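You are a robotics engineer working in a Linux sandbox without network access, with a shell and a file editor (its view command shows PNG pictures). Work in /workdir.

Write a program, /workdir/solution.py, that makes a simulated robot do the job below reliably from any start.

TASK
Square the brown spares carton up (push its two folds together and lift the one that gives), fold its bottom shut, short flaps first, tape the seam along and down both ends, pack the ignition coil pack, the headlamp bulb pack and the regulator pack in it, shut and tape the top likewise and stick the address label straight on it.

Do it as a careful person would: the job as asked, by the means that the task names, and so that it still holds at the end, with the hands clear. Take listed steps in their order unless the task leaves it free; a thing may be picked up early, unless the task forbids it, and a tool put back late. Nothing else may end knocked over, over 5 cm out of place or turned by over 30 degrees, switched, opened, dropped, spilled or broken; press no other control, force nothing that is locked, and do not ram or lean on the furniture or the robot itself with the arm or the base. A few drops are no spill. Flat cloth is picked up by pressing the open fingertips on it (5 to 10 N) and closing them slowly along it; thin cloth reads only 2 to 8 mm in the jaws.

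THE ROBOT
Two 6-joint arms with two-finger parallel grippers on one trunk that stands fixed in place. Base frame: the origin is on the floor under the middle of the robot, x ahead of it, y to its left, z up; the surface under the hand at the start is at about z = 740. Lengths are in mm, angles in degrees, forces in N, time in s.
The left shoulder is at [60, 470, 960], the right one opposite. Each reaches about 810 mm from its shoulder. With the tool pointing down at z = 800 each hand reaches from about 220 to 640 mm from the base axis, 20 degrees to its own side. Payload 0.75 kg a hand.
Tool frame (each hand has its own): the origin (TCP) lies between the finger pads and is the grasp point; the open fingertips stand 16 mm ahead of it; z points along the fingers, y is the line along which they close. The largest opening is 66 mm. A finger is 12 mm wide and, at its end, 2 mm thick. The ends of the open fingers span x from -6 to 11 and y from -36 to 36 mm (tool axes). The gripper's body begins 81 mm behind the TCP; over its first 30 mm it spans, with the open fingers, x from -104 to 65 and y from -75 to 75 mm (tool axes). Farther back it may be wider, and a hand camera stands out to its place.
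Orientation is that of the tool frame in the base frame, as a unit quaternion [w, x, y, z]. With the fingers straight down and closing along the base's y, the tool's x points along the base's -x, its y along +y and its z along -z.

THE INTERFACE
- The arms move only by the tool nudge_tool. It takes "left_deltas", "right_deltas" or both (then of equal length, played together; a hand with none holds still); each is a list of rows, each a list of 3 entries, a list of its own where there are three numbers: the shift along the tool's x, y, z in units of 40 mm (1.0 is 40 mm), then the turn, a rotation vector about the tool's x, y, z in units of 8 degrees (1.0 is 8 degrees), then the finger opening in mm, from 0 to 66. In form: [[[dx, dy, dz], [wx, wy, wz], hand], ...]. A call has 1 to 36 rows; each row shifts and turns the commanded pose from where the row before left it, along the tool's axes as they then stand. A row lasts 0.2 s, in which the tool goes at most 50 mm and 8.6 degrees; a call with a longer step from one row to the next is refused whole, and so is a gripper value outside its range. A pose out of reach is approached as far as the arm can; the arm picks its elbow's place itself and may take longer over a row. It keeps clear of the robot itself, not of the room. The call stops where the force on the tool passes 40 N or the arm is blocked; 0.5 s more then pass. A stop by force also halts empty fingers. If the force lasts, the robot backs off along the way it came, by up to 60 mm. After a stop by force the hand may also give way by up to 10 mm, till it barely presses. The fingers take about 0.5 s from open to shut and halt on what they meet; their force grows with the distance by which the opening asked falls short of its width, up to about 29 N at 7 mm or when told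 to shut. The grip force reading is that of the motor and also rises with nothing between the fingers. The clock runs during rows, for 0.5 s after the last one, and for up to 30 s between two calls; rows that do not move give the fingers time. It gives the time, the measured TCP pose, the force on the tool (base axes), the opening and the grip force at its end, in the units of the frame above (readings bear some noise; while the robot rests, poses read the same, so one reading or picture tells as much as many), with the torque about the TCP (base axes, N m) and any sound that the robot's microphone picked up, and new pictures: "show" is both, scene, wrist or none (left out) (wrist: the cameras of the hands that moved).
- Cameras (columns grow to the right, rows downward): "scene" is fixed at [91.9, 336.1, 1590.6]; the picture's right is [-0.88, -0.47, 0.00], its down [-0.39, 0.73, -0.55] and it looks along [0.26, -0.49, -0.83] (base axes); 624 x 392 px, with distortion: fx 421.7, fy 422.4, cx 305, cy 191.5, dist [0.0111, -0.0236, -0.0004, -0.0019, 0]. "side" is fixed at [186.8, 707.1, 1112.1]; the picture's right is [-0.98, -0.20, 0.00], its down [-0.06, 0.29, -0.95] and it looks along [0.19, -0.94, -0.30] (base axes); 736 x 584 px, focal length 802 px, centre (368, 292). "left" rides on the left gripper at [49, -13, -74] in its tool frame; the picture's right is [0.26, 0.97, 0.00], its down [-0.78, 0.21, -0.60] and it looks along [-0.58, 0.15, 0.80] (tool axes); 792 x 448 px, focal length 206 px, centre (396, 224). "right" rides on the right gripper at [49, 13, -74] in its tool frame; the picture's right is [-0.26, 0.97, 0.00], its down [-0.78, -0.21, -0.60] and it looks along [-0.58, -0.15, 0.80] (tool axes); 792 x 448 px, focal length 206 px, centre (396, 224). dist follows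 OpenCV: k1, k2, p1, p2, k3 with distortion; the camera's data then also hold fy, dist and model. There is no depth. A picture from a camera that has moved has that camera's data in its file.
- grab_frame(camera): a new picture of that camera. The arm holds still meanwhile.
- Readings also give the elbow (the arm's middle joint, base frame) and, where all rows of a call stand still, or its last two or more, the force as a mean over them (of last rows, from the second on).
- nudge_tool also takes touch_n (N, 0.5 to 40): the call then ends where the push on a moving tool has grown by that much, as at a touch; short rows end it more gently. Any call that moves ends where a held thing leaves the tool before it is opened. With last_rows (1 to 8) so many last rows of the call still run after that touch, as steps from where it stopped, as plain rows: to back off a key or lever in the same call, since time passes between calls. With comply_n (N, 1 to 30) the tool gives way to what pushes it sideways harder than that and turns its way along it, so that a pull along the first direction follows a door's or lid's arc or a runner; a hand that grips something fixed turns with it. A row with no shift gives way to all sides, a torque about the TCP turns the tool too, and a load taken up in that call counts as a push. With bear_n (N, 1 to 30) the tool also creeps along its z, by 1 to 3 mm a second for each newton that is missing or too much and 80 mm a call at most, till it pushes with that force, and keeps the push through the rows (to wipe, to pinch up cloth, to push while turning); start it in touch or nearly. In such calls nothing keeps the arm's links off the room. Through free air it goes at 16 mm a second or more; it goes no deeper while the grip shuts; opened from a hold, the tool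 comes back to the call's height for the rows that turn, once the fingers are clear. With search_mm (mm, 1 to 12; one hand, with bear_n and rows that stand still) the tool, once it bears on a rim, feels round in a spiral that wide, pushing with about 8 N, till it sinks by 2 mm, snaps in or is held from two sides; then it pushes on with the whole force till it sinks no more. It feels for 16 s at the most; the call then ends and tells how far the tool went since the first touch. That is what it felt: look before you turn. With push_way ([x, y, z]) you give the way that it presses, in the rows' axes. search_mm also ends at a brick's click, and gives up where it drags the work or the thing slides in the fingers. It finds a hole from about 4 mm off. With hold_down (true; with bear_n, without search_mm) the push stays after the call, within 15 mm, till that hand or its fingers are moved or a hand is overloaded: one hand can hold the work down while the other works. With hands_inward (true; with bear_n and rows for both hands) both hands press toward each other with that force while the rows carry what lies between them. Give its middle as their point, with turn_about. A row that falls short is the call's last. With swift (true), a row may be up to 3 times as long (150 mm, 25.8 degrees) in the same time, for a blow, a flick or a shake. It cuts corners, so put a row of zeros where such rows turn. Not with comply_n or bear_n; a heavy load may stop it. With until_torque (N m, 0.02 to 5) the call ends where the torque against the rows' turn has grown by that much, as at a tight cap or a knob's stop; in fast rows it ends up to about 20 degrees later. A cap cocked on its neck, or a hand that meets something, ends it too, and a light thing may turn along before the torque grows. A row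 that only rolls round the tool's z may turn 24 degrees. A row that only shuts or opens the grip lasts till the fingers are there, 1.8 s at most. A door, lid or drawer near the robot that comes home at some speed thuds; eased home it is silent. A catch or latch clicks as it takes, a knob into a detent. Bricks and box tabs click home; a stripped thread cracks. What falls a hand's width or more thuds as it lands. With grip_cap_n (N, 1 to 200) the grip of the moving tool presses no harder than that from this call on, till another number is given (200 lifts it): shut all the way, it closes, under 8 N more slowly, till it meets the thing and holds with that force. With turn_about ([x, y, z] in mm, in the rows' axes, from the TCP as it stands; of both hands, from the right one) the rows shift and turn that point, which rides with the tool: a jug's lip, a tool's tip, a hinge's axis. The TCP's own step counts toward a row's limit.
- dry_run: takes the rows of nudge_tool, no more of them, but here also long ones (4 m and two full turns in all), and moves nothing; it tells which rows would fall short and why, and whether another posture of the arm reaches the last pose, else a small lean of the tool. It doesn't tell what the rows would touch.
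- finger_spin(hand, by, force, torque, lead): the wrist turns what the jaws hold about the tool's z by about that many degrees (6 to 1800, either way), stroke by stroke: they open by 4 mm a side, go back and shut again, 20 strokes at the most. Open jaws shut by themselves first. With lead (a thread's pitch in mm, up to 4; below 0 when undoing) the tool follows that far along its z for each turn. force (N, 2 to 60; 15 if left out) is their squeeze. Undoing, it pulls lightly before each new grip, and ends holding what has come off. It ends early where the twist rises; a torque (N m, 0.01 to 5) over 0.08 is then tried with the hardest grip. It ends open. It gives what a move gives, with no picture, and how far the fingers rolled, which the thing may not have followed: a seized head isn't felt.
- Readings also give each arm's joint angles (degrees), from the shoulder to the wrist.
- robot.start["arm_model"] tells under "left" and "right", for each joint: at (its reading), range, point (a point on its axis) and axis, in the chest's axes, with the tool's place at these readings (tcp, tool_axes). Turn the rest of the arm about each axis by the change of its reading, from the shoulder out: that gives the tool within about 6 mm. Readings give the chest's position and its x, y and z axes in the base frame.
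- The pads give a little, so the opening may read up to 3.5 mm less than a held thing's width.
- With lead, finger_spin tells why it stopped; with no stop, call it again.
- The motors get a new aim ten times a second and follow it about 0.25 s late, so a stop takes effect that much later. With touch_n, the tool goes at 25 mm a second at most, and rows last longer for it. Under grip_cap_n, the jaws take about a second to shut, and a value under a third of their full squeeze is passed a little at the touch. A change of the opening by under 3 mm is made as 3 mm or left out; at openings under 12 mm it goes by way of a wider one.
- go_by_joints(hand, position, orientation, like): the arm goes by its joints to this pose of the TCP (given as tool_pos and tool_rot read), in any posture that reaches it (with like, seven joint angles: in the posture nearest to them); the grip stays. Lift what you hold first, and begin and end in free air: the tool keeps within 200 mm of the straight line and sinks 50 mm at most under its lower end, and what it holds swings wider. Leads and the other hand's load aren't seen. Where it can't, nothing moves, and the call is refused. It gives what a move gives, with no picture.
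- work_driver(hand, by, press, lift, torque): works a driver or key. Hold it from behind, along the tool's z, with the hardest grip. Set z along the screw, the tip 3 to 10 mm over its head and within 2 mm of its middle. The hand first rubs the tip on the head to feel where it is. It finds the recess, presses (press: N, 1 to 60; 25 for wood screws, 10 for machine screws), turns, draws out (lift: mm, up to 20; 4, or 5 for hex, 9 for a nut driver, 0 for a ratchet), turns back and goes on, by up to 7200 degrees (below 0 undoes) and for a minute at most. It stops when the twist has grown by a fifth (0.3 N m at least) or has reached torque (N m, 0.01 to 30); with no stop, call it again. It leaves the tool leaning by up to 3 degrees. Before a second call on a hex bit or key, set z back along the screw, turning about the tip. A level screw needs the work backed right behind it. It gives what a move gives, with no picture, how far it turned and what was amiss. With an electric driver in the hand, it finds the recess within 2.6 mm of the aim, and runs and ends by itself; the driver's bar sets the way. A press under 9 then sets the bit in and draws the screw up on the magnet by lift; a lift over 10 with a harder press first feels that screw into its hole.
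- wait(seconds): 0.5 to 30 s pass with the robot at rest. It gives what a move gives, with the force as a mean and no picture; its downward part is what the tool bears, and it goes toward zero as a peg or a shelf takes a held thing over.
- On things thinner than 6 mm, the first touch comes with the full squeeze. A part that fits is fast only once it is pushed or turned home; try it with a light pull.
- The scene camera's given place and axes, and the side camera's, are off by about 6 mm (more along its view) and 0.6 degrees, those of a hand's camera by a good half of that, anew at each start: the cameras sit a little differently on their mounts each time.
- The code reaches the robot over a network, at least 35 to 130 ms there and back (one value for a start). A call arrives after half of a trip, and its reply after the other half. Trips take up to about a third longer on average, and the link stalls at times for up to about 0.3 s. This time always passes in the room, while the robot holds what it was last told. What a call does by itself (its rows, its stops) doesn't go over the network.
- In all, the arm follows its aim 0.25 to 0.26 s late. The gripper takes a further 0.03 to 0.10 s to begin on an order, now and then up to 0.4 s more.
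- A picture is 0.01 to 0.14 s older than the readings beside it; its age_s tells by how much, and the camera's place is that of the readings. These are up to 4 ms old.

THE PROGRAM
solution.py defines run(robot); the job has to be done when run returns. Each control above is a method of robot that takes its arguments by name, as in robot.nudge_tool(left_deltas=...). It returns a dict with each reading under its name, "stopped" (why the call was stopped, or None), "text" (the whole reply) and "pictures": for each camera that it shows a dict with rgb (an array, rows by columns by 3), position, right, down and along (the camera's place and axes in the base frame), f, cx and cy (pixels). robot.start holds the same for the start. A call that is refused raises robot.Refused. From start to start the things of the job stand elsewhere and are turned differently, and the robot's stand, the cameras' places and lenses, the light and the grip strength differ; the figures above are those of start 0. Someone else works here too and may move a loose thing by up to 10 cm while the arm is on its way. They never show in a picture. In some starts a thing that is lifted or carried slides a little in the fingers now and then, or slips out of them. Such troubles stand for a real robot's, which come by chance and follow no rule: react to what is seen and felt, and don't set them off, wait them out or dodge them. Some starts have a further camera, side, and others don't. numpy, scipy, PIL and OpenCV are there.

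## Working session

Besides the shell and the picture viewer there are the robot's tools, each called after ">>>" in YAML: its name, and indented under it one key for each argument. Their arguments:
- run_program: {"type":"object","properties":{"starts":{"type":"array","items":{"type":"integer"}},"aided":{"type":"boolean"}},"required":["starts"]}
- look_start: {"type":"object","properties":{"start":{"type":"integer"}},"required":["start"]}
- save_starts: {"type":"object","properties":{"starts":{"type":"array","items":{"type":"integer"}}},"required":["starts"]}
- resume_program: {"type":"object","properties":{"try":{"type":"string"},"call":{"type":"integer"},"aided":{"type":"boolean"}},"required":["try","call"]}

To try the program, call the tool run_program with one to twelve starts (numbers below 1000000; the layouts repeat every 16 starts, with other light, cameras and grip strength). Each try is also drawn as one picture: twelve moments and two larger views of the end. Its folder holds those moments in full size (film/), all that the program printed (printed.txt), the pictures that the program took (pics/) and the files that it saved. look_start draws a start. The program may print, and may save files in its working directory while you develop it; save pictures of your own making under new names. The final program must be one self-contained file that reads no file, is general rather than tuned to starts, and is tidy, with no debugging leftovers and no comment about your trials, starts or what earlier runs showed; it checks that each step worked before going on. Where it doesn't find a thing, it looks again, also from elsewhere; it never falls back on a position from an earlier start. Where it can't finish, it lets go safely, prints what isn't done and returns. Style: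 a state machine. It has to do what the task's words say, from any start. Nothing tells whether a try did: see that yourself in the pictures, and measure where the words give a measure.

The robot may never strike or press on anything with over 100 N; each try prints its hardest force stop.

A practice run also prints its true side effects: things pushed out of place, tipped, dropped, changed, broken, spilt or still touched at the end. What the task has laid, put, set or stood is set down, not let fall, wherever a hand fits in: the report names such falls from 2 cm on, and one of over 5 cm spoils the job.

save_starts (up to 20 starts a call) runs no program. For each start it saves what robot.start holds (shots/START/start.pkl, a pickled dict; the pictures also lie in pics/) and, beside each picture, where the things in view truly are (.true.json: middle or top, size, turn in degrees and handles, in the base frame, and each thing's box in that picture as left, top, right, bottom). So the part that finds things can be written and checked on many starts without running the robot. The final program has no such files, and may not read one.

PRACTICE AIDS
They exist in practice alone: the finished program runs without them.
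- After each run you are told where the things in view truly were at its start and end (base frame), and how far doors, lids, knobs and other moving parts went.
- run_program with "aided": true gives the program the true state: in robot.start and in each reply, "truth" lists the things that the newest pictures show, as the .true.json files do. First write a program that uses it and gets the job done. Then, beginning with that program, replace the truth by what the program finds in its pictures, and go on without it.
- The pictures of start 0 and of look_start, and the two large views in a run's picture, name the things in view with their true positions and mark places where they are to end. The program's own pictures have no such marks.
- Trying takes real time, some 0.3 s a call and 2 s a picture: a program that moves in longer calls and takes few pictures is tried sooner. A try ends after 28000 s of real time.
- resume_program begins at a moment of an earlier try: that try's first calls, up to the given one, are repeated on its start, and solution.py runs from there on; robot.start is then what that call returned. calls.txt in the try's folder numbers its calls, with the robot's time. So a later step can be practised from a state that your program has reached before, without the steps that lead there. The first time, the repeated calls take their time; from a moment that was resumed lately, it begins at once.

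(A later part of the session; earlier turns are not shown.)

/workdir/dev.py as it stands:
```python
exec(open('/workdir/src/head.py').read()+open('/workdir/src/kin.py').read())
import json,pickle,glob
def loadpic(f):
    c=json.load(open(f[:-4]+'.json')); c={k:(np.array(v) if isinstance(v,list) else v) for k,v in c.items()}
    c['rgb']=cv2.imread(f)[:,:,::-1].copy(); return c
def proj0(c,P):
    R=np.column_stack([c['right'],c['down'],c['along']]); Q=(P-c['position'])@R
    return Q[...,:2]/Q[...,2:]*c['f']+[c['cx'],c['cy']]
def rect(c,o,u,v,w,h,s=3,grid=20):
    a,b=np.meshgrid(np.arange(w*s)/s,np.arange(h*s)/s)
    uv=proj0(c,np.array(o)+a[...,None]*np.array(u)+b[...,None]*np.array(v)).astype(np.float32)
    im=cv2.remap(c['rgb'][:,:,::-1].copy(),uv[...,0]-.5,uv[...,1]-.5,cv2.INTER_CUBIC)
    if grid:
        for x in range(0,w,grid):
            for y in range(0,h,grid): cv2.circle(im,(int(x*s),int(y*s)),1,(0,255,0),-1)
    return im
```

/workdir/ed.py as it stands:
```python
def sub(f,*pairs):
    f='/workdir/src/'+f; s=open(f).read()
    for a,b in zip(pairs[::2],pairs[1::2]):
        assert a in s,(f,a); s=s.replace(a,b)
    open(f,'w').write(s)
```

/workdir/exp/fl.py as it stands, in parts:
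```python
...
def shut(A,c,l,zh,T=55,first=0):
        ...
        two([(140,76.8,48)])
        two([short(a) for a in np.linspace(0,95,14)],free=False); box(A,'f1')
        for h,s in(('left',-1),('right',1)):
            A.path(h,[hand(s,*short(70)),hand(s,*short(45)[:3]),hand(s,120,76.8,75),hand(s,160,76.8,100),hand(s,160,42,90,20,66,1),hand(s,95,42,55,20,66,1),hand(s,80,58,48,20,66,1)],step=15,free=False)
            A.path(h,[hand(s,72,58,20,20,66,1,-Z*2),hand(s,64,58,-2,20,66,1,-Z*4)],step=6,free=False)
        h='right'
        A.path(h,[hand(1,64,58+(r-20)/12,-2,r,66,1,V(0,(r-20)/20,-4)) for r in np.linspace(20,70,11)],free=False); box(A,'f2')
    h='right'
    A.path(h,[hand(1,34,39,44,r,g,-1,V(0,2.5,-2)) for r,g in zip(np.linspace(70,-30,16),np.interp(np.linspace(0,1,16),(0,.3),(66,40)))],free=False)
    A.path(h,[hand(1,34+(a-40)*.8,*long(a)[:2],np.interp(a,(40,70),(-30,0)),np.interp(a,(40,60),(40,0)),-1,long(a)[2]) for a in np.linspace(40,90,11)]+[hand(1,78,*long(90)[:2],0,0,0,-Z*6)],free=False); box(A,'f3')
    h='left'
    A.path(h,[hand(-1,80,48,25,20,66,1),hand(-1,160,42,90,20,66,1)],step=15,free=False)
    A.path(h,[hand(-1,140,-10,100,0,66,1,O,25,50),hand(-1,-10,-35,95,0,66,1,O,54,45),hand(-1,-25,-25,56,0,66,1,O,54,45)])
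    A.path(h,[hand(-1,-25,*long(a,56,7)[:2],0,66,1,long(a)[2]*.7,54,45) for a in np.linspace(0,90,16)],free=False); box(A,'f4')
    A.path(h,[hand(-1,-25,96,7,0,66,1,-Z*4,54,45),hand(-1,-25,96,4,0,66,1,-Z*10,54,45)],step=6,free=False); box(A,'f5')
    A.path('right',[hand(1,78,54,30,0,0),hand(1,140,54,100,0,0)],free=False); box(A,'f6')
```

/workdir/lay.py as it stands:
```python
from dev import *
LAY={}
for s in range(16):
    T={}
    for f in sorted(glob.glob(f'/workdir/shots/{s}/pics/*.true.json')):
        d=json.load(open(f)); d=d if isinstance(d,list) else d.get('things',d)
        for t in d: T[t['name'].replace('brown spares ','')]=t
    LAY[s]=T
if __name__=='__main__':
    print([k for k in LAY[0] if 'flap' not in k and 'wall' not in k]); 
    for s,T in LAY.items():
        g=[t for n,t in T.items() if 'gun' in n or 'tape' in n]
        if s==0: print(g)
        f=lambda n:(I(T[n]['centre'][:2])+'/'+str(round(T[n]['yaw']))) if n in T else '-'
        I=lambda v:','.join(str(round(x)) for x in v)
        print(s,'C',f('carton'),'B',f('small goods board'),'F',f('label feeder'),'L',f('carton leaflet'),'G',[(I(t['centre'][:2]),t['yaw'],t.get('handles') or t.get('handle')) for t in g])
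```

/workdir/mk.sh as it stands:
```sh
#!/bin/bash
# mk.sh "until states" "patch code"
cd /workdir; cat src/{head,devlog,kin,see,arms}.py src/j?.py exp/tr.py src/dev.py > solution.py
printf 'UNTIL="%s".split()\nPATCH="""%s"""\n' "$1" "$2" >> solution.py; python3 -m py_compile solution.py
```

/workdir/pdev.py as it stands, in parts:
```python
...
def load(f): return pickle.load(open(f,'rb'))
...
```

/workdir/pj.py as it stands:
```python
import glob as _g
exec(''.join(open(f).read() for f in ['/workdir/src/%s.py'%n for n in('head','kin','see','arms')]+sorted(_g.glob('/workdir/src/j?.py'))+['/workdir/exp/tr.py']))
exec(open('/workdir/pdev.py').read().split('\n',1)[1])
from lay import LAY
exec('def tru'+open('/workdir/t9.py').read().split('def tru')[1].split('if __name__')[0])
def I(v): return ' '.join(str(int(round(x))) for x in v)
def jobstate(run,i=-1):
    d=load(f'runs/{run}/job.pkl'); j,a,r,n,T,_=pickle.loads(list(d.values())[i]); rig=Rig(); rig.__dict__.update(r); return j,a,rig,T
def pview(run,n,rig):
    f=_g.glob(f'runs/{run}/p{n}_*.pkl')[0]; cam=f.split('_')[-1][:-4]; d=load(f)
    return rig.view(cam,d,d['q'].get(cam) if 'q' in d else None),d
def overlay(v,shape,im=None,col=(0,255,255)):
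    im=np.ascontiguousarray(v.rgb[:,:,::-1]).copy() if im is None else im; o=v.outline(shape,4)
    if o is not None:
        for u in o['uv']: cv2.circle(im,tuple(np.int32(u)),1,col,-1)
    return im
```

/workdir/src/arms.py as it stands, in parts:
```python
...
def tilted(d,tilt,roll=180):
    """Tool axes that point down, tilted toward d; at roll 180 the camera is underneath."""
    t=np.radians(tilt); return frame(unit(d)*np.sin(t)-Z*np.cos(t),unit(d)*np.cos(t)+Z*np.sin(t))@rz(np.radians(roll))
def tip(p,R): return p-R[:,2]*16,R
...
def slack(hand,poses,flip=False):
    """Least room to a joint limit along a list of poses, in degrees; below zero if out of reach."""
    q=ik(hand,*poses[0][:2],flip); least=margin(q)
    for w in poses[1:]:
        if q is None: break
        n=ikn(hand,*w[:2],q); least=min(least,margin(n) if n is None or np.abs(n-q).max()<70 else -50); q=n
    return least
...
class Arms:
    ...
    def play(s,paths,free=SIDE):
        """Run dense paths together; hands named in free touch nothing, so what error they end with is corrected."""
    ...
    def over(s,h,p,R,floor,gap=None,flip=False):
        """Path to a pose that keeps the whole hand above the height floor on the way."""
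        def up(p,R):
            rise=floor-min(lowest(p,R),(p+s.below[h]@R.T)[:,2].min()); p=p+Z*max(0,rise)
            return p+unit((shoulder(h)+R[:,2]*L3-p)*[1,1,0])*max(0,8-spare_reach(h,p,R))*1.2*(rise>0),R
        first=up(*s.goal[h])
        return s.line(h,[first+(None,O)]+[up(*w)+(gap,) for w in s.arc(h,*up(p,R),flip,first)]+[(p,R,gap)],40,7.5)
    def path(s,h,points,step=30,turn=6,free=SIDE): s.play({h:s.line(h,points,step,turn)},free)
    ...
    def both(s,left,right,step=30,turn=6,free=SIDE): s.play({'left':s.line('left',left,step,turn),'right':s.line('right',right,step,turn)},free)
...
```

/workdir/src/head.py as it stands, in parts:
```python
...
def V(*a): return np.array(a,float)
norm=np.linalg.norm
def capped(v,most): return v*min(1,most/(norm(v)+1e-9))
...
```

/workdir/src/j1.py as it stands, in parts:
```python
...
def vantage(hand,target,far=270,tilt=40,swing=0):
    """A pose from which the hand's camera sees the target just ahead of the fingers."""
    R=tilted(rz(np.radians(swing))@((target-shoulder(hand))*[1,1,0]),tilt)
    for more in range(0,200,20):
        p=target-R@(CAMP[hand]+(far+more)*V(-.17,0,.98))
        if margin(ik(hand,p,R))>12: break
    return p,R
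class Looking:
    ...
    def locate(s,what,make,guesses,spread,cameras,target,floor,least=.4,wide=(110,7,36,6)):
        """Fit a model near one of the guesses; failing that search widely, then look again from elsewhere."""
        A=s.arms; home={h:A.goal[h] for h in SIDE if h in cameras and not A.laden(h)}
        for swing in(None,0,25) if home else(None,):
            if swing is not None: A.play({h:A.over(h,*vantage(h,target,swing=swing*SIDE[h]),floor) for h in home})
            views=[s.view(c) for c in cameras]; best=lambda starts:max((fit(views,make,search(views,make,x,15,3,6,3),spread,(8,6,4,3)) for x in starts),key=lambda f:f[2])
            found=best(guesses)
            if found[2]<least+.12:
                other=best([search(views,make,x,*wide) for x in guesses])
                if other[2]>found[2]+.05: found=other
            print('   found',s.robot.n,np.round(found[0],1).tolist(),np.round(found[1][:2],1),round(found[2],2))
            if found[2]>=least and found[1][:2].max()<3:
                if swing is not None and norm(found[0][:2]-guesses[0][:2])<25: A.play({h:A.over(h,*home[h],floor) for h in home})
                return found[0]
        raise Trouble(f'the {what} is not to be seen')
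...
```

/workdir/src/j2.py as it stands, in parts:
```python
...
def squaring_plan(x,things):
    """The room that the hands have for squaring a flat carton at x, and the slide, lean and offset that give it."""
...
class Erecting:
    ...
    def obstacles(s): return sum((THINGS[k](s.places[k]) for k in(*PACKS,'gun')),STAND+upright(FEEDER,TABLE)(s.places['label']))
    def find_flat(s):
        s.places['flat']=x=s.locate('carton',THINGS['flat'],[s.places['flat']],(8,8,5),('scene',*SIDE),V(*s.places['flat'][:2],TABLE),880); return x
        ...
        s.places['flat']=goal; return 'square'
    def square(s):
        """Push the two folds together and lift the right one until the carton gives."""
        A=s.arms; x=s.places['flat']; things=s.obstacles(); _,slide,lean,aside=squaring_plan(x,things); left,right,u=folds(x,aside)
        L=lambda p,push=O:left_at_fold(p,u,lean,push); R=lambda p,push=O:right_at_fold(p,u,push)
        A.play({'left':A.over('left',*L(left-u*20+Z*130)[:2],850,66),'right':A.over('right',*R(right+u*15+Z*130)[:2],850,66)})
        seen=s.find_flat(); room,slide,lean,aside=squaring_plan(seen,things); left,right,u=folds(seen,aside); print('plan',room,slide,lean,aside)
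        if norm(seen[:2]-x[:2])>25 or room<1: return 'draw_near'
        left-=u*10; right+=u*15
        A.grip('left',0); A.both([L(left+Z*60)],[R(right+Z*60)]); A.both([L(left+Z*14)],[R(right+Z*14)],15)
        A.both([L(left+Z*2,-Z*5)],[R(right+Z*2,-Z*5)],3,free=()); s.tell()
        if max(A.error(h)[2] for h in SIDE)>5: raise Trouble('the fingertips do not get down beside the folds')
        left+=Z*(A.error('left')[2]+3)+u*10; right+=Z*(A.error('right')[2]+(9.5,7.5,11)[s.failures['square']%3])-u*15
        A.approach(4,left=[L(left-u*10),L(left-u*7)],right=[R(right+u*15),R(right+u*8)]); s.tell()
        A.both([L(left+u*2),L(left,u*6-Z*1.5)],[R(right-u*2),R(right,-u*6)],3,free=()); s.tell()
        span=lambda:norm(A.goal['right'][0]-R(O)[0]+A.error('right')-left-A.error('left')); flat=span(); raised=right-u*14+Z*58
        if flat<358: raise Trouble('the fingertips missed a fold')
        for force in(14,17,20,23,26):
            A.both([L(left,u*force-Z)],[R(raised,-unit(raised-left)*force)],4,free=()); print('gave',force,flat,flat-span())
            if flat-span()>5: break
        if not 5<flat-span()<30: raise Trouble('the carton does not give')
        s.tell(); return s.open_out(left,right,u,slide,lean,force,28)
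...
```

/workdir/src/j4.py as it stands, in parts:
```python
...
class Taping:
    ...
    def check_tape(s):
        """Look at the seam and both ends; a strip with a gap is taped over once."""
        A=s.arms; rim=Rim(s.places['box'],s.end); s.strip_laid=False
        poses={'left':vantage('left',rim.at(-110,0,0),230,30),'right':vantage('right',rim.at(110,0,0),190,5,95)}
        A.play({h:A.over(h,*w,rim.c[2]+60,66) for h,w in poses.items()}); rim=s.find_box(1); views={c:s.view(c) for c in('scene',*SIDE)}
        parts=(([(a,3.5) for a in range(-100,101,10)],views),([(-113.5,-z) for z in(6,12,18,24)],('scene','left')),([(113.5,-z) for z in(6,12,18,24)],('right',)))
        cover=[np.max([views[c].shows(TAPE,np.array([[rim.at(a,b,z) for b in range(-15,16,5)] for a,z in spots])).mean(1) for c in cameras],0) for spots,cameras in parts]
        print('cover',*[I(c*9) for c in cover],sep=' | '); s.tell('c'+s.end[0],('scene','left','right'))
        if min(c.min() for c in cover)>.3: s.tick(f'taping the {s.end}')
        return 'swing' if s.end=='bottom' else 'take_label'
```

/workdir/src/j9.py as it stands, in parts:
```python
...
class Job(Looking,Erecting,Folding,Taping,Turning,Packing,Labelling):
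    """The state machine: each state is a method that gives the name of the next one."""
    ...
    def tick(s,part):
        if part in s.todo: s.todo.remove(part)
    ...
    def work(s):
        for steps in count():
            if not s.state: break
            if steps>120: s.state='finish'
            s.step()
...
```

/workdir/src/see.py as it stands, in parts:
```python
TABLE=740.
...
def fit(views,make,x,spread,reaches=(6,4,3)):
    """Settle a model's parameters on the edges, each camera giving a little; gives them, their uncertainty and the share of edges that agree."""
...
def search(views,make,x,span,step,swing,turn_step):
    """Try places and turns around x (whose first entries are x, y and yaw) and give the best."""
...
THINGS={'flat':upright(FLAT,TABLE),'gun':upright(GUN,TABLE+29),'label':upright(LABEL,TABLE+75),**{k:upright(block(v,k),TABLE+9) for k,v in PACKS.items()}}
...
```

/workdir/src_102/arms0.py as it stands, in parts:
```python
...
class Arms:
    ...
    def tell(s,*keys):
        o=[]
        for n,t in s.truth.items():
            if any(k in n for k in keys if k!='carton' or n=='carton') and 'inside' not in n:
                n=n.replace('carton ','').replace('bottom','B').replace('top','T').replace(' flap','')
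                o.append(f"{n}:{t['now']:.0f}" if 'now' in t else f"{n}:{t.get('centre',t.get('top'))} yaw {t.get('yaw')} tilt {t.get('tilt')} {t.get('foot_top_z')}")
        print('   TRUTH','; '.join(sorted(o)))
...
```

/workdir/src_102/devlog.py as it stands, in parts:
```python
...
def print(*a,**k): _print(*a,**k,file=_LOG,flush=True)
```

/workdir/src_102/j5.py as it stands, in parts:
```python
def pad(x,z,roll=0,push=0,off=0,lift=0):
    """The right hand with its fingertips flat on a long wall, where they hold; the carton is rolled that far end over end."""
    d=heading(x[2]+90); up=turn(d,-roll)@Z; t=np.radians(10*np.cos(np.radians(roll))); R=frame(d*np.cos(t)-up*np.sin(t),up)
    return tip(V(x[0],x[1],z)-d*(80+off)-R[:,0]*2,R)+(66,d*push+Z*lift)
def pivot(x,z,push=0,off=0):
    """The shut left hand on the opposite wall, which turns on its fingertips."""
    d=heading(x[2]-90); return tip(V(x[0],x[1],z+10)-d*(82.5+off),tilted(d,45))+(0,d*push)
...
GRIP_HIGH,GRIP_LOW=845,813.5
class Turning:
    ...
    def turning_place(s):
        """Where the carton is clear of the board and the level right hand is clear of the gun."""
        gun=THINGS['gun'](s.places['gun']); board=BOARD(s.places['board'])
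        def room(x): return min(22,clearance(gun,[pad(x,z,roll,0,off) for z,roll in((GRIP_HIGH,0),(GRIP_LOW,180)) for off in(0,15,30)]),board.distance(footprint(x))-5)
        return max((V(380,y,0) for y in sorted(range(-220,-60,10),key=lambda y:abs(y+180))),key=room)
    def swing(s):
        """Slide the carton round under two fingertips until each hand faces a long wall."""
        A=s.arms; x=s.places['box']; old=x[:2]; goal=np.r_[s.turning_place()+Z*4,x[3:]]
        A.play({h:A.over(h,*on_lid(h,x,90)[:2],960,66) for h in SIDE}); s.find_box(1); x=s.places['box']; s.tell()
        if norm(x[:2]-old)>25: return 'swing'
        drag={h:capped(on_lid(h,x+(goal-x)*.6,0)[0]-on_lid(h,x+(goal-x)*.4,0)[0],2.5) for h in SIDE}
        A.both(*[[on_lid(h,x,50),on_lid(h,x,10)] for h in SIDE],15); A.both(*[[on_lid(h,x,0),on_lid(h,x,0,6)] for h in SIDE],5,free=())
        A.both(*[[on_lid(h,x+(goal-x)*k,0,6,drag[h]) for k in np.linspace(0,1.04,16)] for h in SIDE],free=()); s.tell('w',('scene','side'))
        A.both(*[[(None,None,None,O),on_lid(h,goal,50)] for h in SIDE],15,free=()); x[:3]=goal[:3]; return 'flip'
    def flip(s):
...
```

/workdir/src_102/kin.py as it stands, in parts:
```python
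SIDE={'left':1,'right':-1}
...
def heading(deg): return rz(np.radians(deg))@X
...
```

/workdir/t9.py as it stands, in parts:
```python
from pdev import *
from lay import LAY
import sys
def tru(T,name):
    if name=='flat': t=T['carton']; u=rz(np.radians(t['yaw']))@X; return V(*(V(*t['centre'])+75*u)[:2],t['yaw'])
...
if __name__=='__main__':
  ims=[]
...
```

```bash
cd /workdir && for d in runs/104_*; do echo "#${d##*/}"; awk '/^== short_flaps/{n++} n==1&&/^== crease/{exit} n==1{print substr($0,1,150)}' $d/log.txt | grep "T s4\|T sh\|T  c" | head -3; done; cat > o20.py <<'E'
from pj import *
for y in(-180,-130,-80):
  o=[]
  for yaw in range(-20,21,4):
    x=V(385,y,yaw); both=lambda z,roll,*w:(pivot(x,z,*w[:2]),pad(x,z,roll,*w))
    roll=[both(np.interp(k,(0,.25,.75,1),(GRIP_HIGH,920,920,GRIP_LOW+12)),np.interp(k,(.15,.85),(0,180)),9,0,.9) for k in np.linspace(0,1,36)]
    away=[both(GRIP_LOW-3,180,0,2),both(GRIP_LOW+5,180,0,25),both(975,180,0,50)]
    o.append('%d:%d/%d'%(yaw,slack('right',[w[1] for w in roll+away]),slack('left',[w[0] for w in roll+away])))
  print(y,*o)
E
python3 o20.py
```

```text
#104_start12
   T  c 363 -174 866 l -47/0 hz -1.00 th 81 B 0/0/0/0 T 1/-/0/0 | l e -6 0 2 f 1 -1 -2 g66 r e 0 -1 -2 f 1 0 0 g66
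   T s4 c 365 -179 866 l -47/0 hz -1.00 th 88 B 0/0/16/14 T 1/1/0/0 | l e -7 -1 -1 f 4 -5 -2 g66 r e 6 -8 -2 f -3 4 -1 g66
   T sh c 368 -180 866 l -47/-0 hz -1.00 th 90 B 1/1/88/84 T 0/1/0/0 | l e -3 -2 3 f 1 -1 -6 g66 r e 5 -8 -1 f -3 2 -4 g66
#104_start14
   T  c 364 -182 866 l -47/0 hz -1.00 th 85 B 1/-6/0/0 T -/0/0/0 | l e -1 1 1 f 0 -1 -1 g66 r e 3 0 -5 f -1 -1 1 g66
   T s4 c 357 -187 866 l -47/-0 hz -1.00 th 94 B 1/-6/14/14 T 1/0/0/0 | l e -8 -2 -1 f 5 -5 -1 g66 r e 4 -9 -2 f -3 4 0 g66
   T sh c 360 -188 866 l -46/-0 hz -1.00 th 92 B -1/-7/86/84 T -/2/0/0 | l e -6 -3 4 f 2 -1 -6 g66 r e 5 -9 1 f -3 3 -6 g66
#104_start20
   T  c 354 -175 866 l -46/0 hz -1.00 th 79 B 0/-1/0/0 T 1/-/0/0 | l e -5 1 -2 f 1 -1 -1 g66 r e 0 -2 -2 f -1 0 1 g66
   T s4 c 354 -180 866 l -42/-0 hz -1.00 th 85 B 0/0/14/14 T 1/0/0/0 | l e -10 -2 -1 f 6 -6 -2 g66 r e 4 -8 -2 f -4 3 -1 g66
   T sh c 370 -195 866 l -40/-0 hz -1.00 th 88 B 1/-1/69/87 T -1/2/0/0 | l e -7 -10 16 f 3 -3 -11 g66 r e 4 -5 -1 f -2 1 -4 g66
#104_start21
   T  c 363 -171 866 l -46/0 hz -1.00 th 80 B -2/-3/0/0 T 1/-/0/0 | l e -3 1 -1 f 1 -1 -1 g66 r e 2 -1 -4 f 1 0 0 g66
   T s4 c 360 -174 866 l -45/0 hz -1.00 th 87 B 0/-3/14/14 T 1/1/0/0 | l e -9 0 -1 f 4 -3 -1 g66 r e 5 -8 -4 f -4 3 0 g66
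   T sh c 368 -179 866 l -43/-0 hz -1.00 th 92 B -1/-4/89/88 T 0/1/0/0 | l e -7 -2 6 f 2 -2 -9 g66 r e 7 -9 -1 f -3 3 -5 g66
#104_start22
   T  c 359 -162 866 l -47/0 hz -1.00 th 77 B 0/0/0/0 T 1/-/0/0 | l e -1 1 0 f 0 -1 -2 g66 r e 2 0 -2 f 1 0 -2 g66
   T s4 c 356 -167 866 l -44/0 hz -1.00 th 85 B 0/1/16/15 T 1/-/0/0 | l e -8 -2 1 f 4 -2 -1 g66 r e 5 -9 -1 f -3 4 -2 g66
   T sh c 362 -172 866 l -42/-0 hz -1.00 th 87 B 0/0/82/84 T -/1/0/0 | l e -7 -5 7 f 3 -3 -8 g66 r e 4 -7 1 f -1 3 -5 g66
#104_start23
   T  c 359 -173 866 l -47/-0 hz -1.00 th 80 B 0/0/0/0 T 1/-/0/0 | l e -2 0 -1 f 0 0 -1 g66 r e 2 -1 -4 f 0 0 1 g66
   T s4 c 356 -177 866 l -47/0 hz -1.00 th 86 B 0/0/15/13 T 1/-/0/0 | l e -8 -2 -2 f 4 -4 0 g66 r e 6 -9 -2 f -3 4 -2 g66
   T sh c 358 -178 866 l -46/0 hz -1.00 th 88 B 0/1/90/84 T 0/-/0/0 | l e -5 -3 0 f 2 -3 -4 g66 r e 5 -9 0 f -2 4 -5 g66
#104_start24
   T  c 349 -175 866 l -46/0 hz -1.00 th 79 B 0/0/0/0 T 1/-/0/0 | l e -1 3 -3 f 0 0 -1 g66 r e 0 0 -3 f 1 0 1 g66
   T s4 c 344 -179 866 l -44/0 hz -1.00 th 85 B 0/0/14/14 T 1/1/0/0 | l e -9 -3 0 f 4 -4 -1 g66 r e 5 -8 -2 f -4 3 -1 g66
   T sh c 354 -188 866 l -42/0 hz -1.00 th 87 B 0/-1/75/87 T -/3/0/0 | l e -9 -8 14 f 3 -3 -10 g66 r e 6 -7 0 f -3 2 -5 g66
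#104_start26
   T  c 345 -216 866 l -47/0 hz -1.00 th 81 B 1/0/1/0 T 0/-/0/0 | l e -4 1 -1 f 0 0 -1 g66 r e 1 0 -2 f 1 0 -1 g66
   T s4 c 343 -221 866 l -47/-0 hz -1.00 th 89 B 1/0/18/15 T 1/0/0/0 | l e -8 -2 0 f 4 -3 0 g66 r e 4 -8 -1 f -3 4 -2 g66
   T sh c 346 -220 866 l -46/0 hz -1.00 th 90 B 1/0/91/85 T 0/-/0/0 | l e -4 -2 1 f 1 0 -5 g66 r e 2 -5 0 f 0 3 -5 g66
-180 -20:-50/5 -16:-4/10 -12:0/14 -8:3/17 -4:6/20 0:10/22 4:13/24 8:16/25 12:19/26 16:21/27 20:19/28
-130 -20:-50/16 -16:-3/19 -12:0/22 -8:3/24 -4:7/27 0:10/28 4:14/30 8:17/31 12:20/33 16:21/33 20:19/34
-80 -20:-4/22 -16:-2/25 -12:1/28 -8:4/30 -4:8/32 0:12/34 4:15/35 8:19/37 12:22/38 16:20/39 20:18/40
```

```bash
cd /workdir && grep -h "^cover" runs/104_*/log.txt | sed -E 's/^cover \| //' ; ls runs/104_start22/*.png | head -80 | xargs -n1 basename | tr '\n' ' '; grep -l "^cover.*| [0-4] [0-9] [0-9] [0-9]$" runs/104_*/log.txt
```

```text
9 9 9 9 9 9 9 9 9 9 9 9 9 9 9 9 9 9 9 9 8 | 9 9 9 9 | 4 5 6 5
9 9 9 9 9 9 9 9 9 9 9 9 9 9 9 9 9 9 9 9 8 | 9 9 9 9 | 6 8 9 8
9 9 9 9 9 9 9 9 9 9 9 9 9 9 9 9 9 9 9 9 9 | 9 9 9 9 | 4 5 8 8
9 9 9 9 9 9 9 9 9 9 9 9 9 9 9 9 9 9 9 9 9 | 9 9 9 9 | 7 9 9 9
9 9 9 9 9 9 9 9 9 9 9 9 9 9 9 9 9 9 9 9 9 | 9 9 9 9 | 6 9 9 8
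9 9 9 9 9 9 9 9 9 9 9 9 9 9 9 9 9 9 9 9 9 | 9 9 9 9 | 7 9 9 9
9 9 9 9 9 9 9 9 9 9 9 9 9 9 9 9 9 9 9 9 9 | 9 9 9 9 | 4 7 8 7
9 9 9 9 9 9 9 9 9 9 9 9 9 9 9 9 9 9 9 9 9 | 9 9 9 9 | 5 9 9 9
9 9 9 9 9 9 9 9 9 9 9 9 9 9 9 9 9 9 9 9 9 | 9 9 9 9 | 3 4 6 8
9 9 9 9 9 9 9 9 9 9 9 9 9 9 9 9 9 9 9 9 9 | 9 9 9 9 | 5 6 7 7
9 9 9 9 9 9 9 9 9 9 9 9 9 9 9 9 9 9 9 9 9 | 9 9 9 9 | 6 8 9 9
9 9 9 9 9 9 9 9 9 9 9 9 9 9 9 9 9 9 9 9 9 | 9 9 9 9 | 5 8 7 7
9 9 9 9 9 9 9 9 9 9 9 9 9 9 9 9 9 9 9 9 9 | 9 9 9 9 | 8 9 9 9
9 9 9 9 9 9 9 9 9 9 9 9 9 9 9 9 9 9 9 9 9 | 9 9 9 9 | 3 4 5 6
9 9 9 9 9 9 9 9 9 9 9 9 9 9 9 9 9 9 9 9 9 | 8 9 9 9 | 5 7 8 8
cbc.png cbl.png cbr.png d-1c.png d-1i.png d1c.png d1i.png f0c.png f0i.png f1c.png f1i.png f2c.png f2i.png f3c.png f3i.png f4c.png f4i.png film.png g1c.png g1r.png g2c.png g2r.png g3c.png g3i.png g3r.png h0c.png h0i.png k0c.png k0l.png k0r.png k1c.png k1r.png k2c.png k2l.png k2r.png k3c.png k3i.png k4c.png k4r.png loc.png loi.png nc.png ni.png p0c.png p0r.png p1c.png p1r.png p2c.png p2r.png p3c.png p3r.png pc.png pi.png r0c.png r0i.png s4c.png s4i.png s6c.png s6i.png s9c.png s9i.png shc.png shi.png t0c.png t0i.png t1c.png t1i.png t2c.png t2i.png t3c.png t3i.png t4c.png t4i.png t4r.png t5c.png t5i.png t6c.png t6i.png t7c.png t7i.png runs/104_start12/log.txt
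runs/104_start14/log.txt
runs/104_start21/log.txt
runs/104_start22/log.txt
runs/104_start26/log.txt
```

```bash
cd /workdir && cat pv.py; python3 - <<'E'
import cv2,numpy as np
ims=[cv2.imread(f'runs/104_start{s}/{n}.png') for s,n in((22,'cbr'),(22,'cbl'),(26,'ctr'),(26,'ctl'))]
cv2.imwrite('v/m.png',np.vstack([np.hstack(ims[:2]),np.hstack(ims[2:])]))
E
```

```text
import sys,cv2,numpy as np,glob,os
# pv.py ncol name[:x0,y0,x1,y1[,scale]] ...   (names in last run or RUN=nnn); default crops by camera letter
d=sorted(glob.glob('/workdir/runs/'+os.environ.get('RUN','')+'*'))[-1]; ims=[]
D={'c':(150,0,490,300,1.3),'i':(130,60,620,450,1),'r':(130,0,660,448,.87),'l':(130,0,660,448,.87)}
for a in sys.argv[2:]:
    n,_,c=a.partition(':'); im=cv2.imread(f'{d}/{n}.png')
    if im is None: continue
    c=[float(x) for x in c.split(',')] if c else D.get(n[-1],(0,0,999,999,1)); x0,y0,x1,y1=map(int,c[:4]); k=c[4] if len(c)>4 else 1
    im=cv2.resize(im[y0:y1,x0:x1],None,fx=k,fy=k,interpolation=cv2.INTER_CUBIC if k>=1 else cv2.INTER_AREA); cv2.putText(im,n,(3,14),0,.5,(0,255,255),1); ims.append(im)
nc=int(sys.argv[1]); h=max(i.shape[0] for i in ims); rows=[np.hstack([np.pad(i,((0,h-i.shape[0]),(0,0),(0,0))) for i in ims[k:k+nc]]) for k in range(0,len(ims),nc)]
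w=max(r.shape[1] for r in rows); cv2.imwrite('/workdir/v/m.png',np.vstack([np.pad(r,((0,0),(0,w-r.shape[1]),(0,0))) for r in rows]))
```

View /workdir/v/m.png

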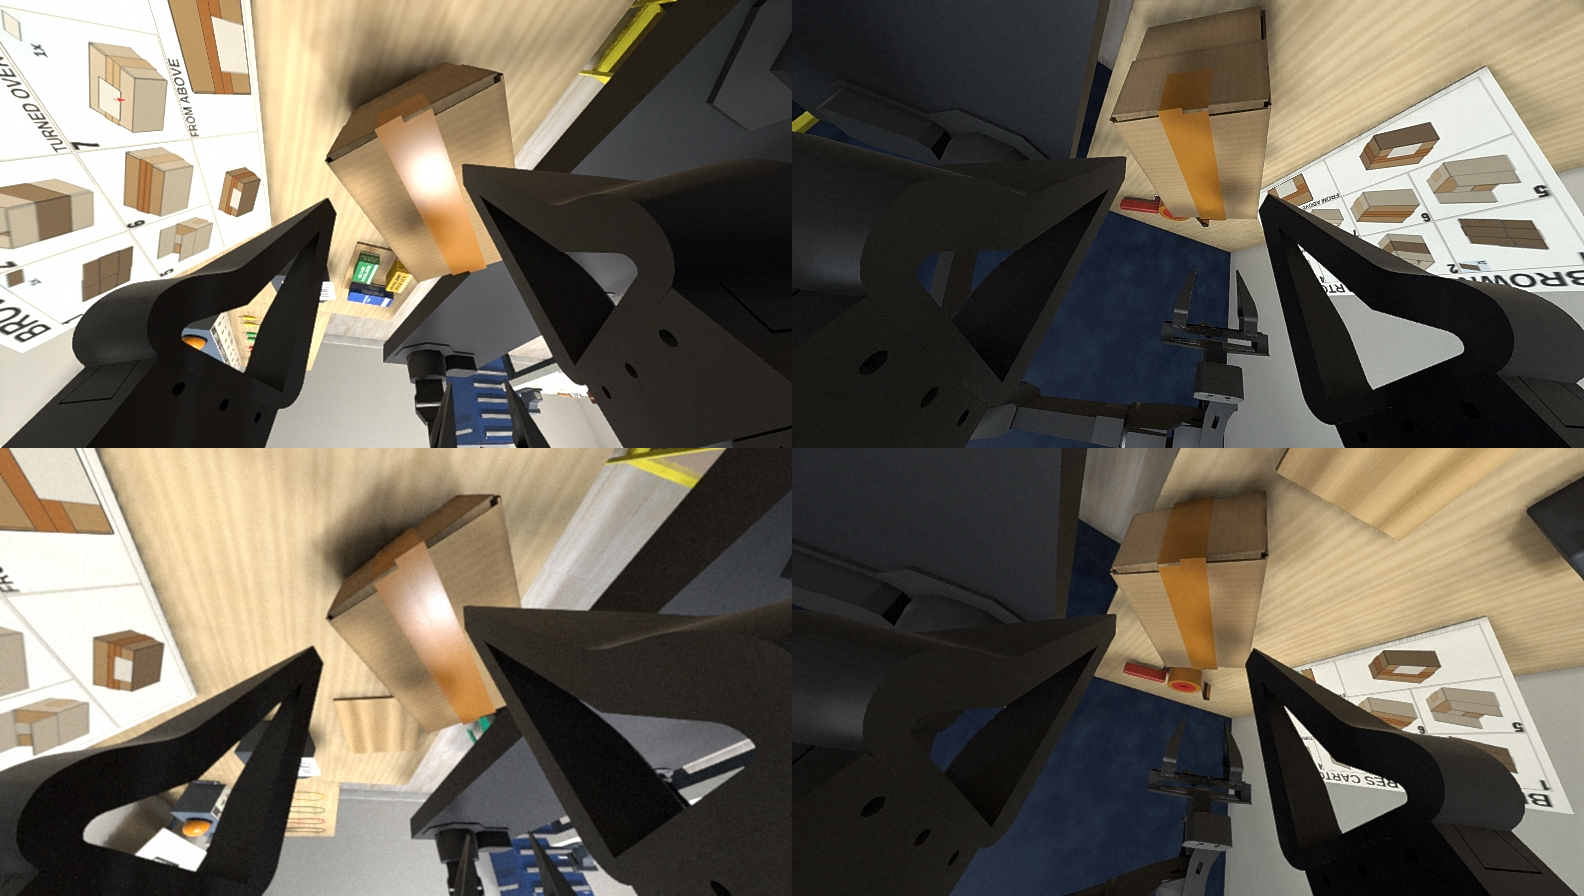

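```bash
cd /workdir && cat > o21.py <<'E'
from pj import *
import time
d=load('runs/104_start26/job.pkl'); j,a,r,n,T,_=pickle.loads(list(d.values())[0]); J=Job.__new__(Job); J.__dict__.update(j); things=J.obstacles()
t=time.time()
for yaw in(-100,-94,-88,-82,-76):
    print('yaw',yaw)
    for x in range(345,410,15): print(x,' '.join('%3d'%squaring_plan(V(x,y,yaw),things)[0] for y in range(-330,-220,10)))
print((time.time()-t)/275)
E
python3 o21.py
```

```text
yaw -100
345   5   5   5   1  -2  -7 -12 -14 -14 -15 -17
360  -6  -5  -5  -5  -8  -8 -14 -13 -13 -14 -14
375 -12 -12 -12 -10 -12 -16 -18 -17 -15 -15 -15
390 -50 -11 -12 -12 -12  -8  -8  -9 -11  -9 -10
405 -50 -50 -15 -16 -18 -18 -14 -15 -13 -12 -14
yaw -94
345  -3  -6  -3   4   8   7   5   2   0 -17 -19
360  -3  -8  -3   0  -2  -5  -8 -10 -13 -18 -18
375  -3  -8   0   1  -2  -6 -11 -14 -13 -15 -17
390 -50 -11  -8  -8  -8 -12 -14 -14  -9  -8  -9
405 -50 -15 -12 -12 -12 -12 -18 -16 -15 -15 -15
yaw -88
345  -3  -7  -2   1  -4  -4  -5  -5  -5 -14 -16
360  -5  -8  -4   4   5   9   9   9   9   6 -19
375  -8  -8  -1   4   6   3   1  -1  -3  -6 -19
390 -50  -8   1   3  -2  -5 -12 -13 -14 -14 -14
405 -50 -50   0   0  -2  -2 -11 -11 -13 -13 -13
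yaw -82
345  -8  -7  -2   4   7  10  10  10  10   8   5
360 -50  -8   0   4   5   3   0  -1  -4  -4  -7
375 -50  -7   2   3   1   3   3   3   3   3   3
390 -50 -50   4   5  10  10   9   7   1   0   0
405 -50 -50   4   5   3   0  -2  -5  -9 -12 -14
yaw -76
345 -50  -5   3   4  10  10  10  10  10  10  10
360 -50  -3   4   6  10  10  10  10  10  10  10
375 -50 -50   4   9  10  10  10   8   5   3   1
390 -50 -50   2   5   1   0  -2  -1  -1  -1  -1
405 -50 -50 -50  -4   0   7  10  10   7   5   2
0.02208146095275879
```

```bash
cd /workdir && cp -r src src_104 && python3 - <<'E'
from ed import sub
import re
sub('j1.py',"best=lambda starts:max((fit(views,make,search(views,make,x,15,3,6,3),spread,(8,6,4,3)) for x in starts),key=lambda f:f[2])",
 "best=lambda starts:max((fit(views,make,y,spread,(8,6,4,3)) for x in starts for y in(x,search(views,make,x,15,3,6,3))),key=lambda f:f[2])")
s=open('src/j2.py').read(); a=s.index('    def find_flat(s):'); b=s.index('    def square(s):')
s=s[:a]+'''    def find_flat(s,cameras=('scene',*SIDE)):
        x=s.places['flat']; s.places['flat']=x=s.locate('carton',THINGS['flat'],[x],(8,8,5),cameras,V(*x[:2],TABLE),880); return x
    def squaring_place(s,x):
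        """The nearest place and turn of the flat carton at which both hands have room to square it, and that room."""
        things=s.obstacles(); best=(x,-99)
        goals=[V(a,x[1]+b,x[2]+c) for a in range(355,440,10) for b in range(-110,111,10) for c in(0,6,-6,12,-12,18,-18)]
        for goal in sorted(goals,key=lambda goal:norm((goal-x)*(1,1,6))):
            room=squaring_plan(goal,things)[0]
            if room>7: room=np.mean([squaring_plan(goal+side*d,things)[0] for d in(X*6,Y*6,Z*2) for side in(1,-1)])
            if room>best[1]: best=goal,room
            if room>9: break
        return best
    def draw_near(s):
        """Draw the flat carton to where it can be squared; it creeps under the fingertips, so look after each stroke."""
        A=s.arms; x=s.places['flat']; things=s.obstacles()
        if x[0]<445 and squaring_plan(x,things)[0]>=7: return 'square'
        goal,room=s.squaring_place(x); print('goal',goal,room)
        def press(x,up,push=O): return tip(V(x[0],x[1],TABLE+9+up),tilted(heading(x[2]+90),0))+(66,push)
        A.play({'left':A.over('left',*vantage('left',V(*x[:2],TABLE),400),880),'right':A.over('right',*press(x,110)[:2],850,66)})
        seen=s.find_flat()
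        if norm(seen[:2]-x[:2])>25: return 'draw_near'
        fingers=seen-(goal-seen)*(.2,.2,0); A.path('right',[press(fingers,15)]); A.path('right',[press(fingers,0,-Z*9)],4,free=())
        for _ in range(4):
            way=goal-seen; fingers=fingers+way; s.places['flat']=seen+way*.75
            A.path('right',[press(fingers,0,capped(way*(1,1,0),3)-Z*9)],10,2,free=()); seen=s.find_flat(('scene','left')); s.tell()
            if norm((goal-seen)*(1,1,3))<15 and squaring_plan(seen,things)[0]>room-3: break
        A.path('right',[press(fingers,0,-Z*4),press(fingers,10),press(fingers,110)],10,3,free=()); return 'square'
'''+s[b:]
open('src/j2.py','w').write(s)
sub('j5.py',"goal=np.r_[s.turning_place()+Z*4,x[3:]]","goal=np.r_[s.turning_place()+Z*9,x[3:]]","np.linspace(0,1.04,16)","np.linspace(0,1,16)","x[:3]=goal[:3]; return 'flip'","x[:3]=s.turning_place(); return 'flip'")
sub('j4.py',"""        if min(c.min() for c in cover)>.3: s.tick(f'taping the {s.end}')
""","""        if min(cover[0].min(),cover[1].min(),cover[2].mean())>.3: s.tick(f'taping the {s.end}')
        elif s.end not in s.taped_twice: s.taped_twice.add(s.end); return 'take_gun'
""","[(113.5,-z) for z in(6,12,18,24)]","[(113.5,-z) for z in(12,18,24,30)]")
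sub('j9.py',"s.strip_laid=False\n        s.todo","s.strip_laid=False; s.taped_twice=set()\n        s.todo","steps>120","steps>150")
E
python3 mock.py 104_start26 0 draw_near 1; python3 mock.py 104_start22 15 swing 2; python3 mock.py 104_start20 15 swing 2
```

```text
goal [ 375.  -287.8  -75.6] 9.873382136132355
draw_near calls 6 t 17 {'left': 36, 'jump': 4, 'stand': 99, 'right': 16}
swing calls 5 t 13 {'left': 34, 'jump': 7, 'stand': 83, 'right': 35}
flip calls 11 t 38 {'left': 23, 'jump': 11, 'stand': 93, 'right': 9}
swing calls 5 t 14 {'left': 36, 'jump': 12, 'stand': 83, 'right': 31}
flip calls 11 t 39 {'left': 35, 'jump': 12, 'stand': 93, 'right': 11}
```

```bash
cd /workdir
./mk.sh "upend" ""
```

```text
(no output)
```

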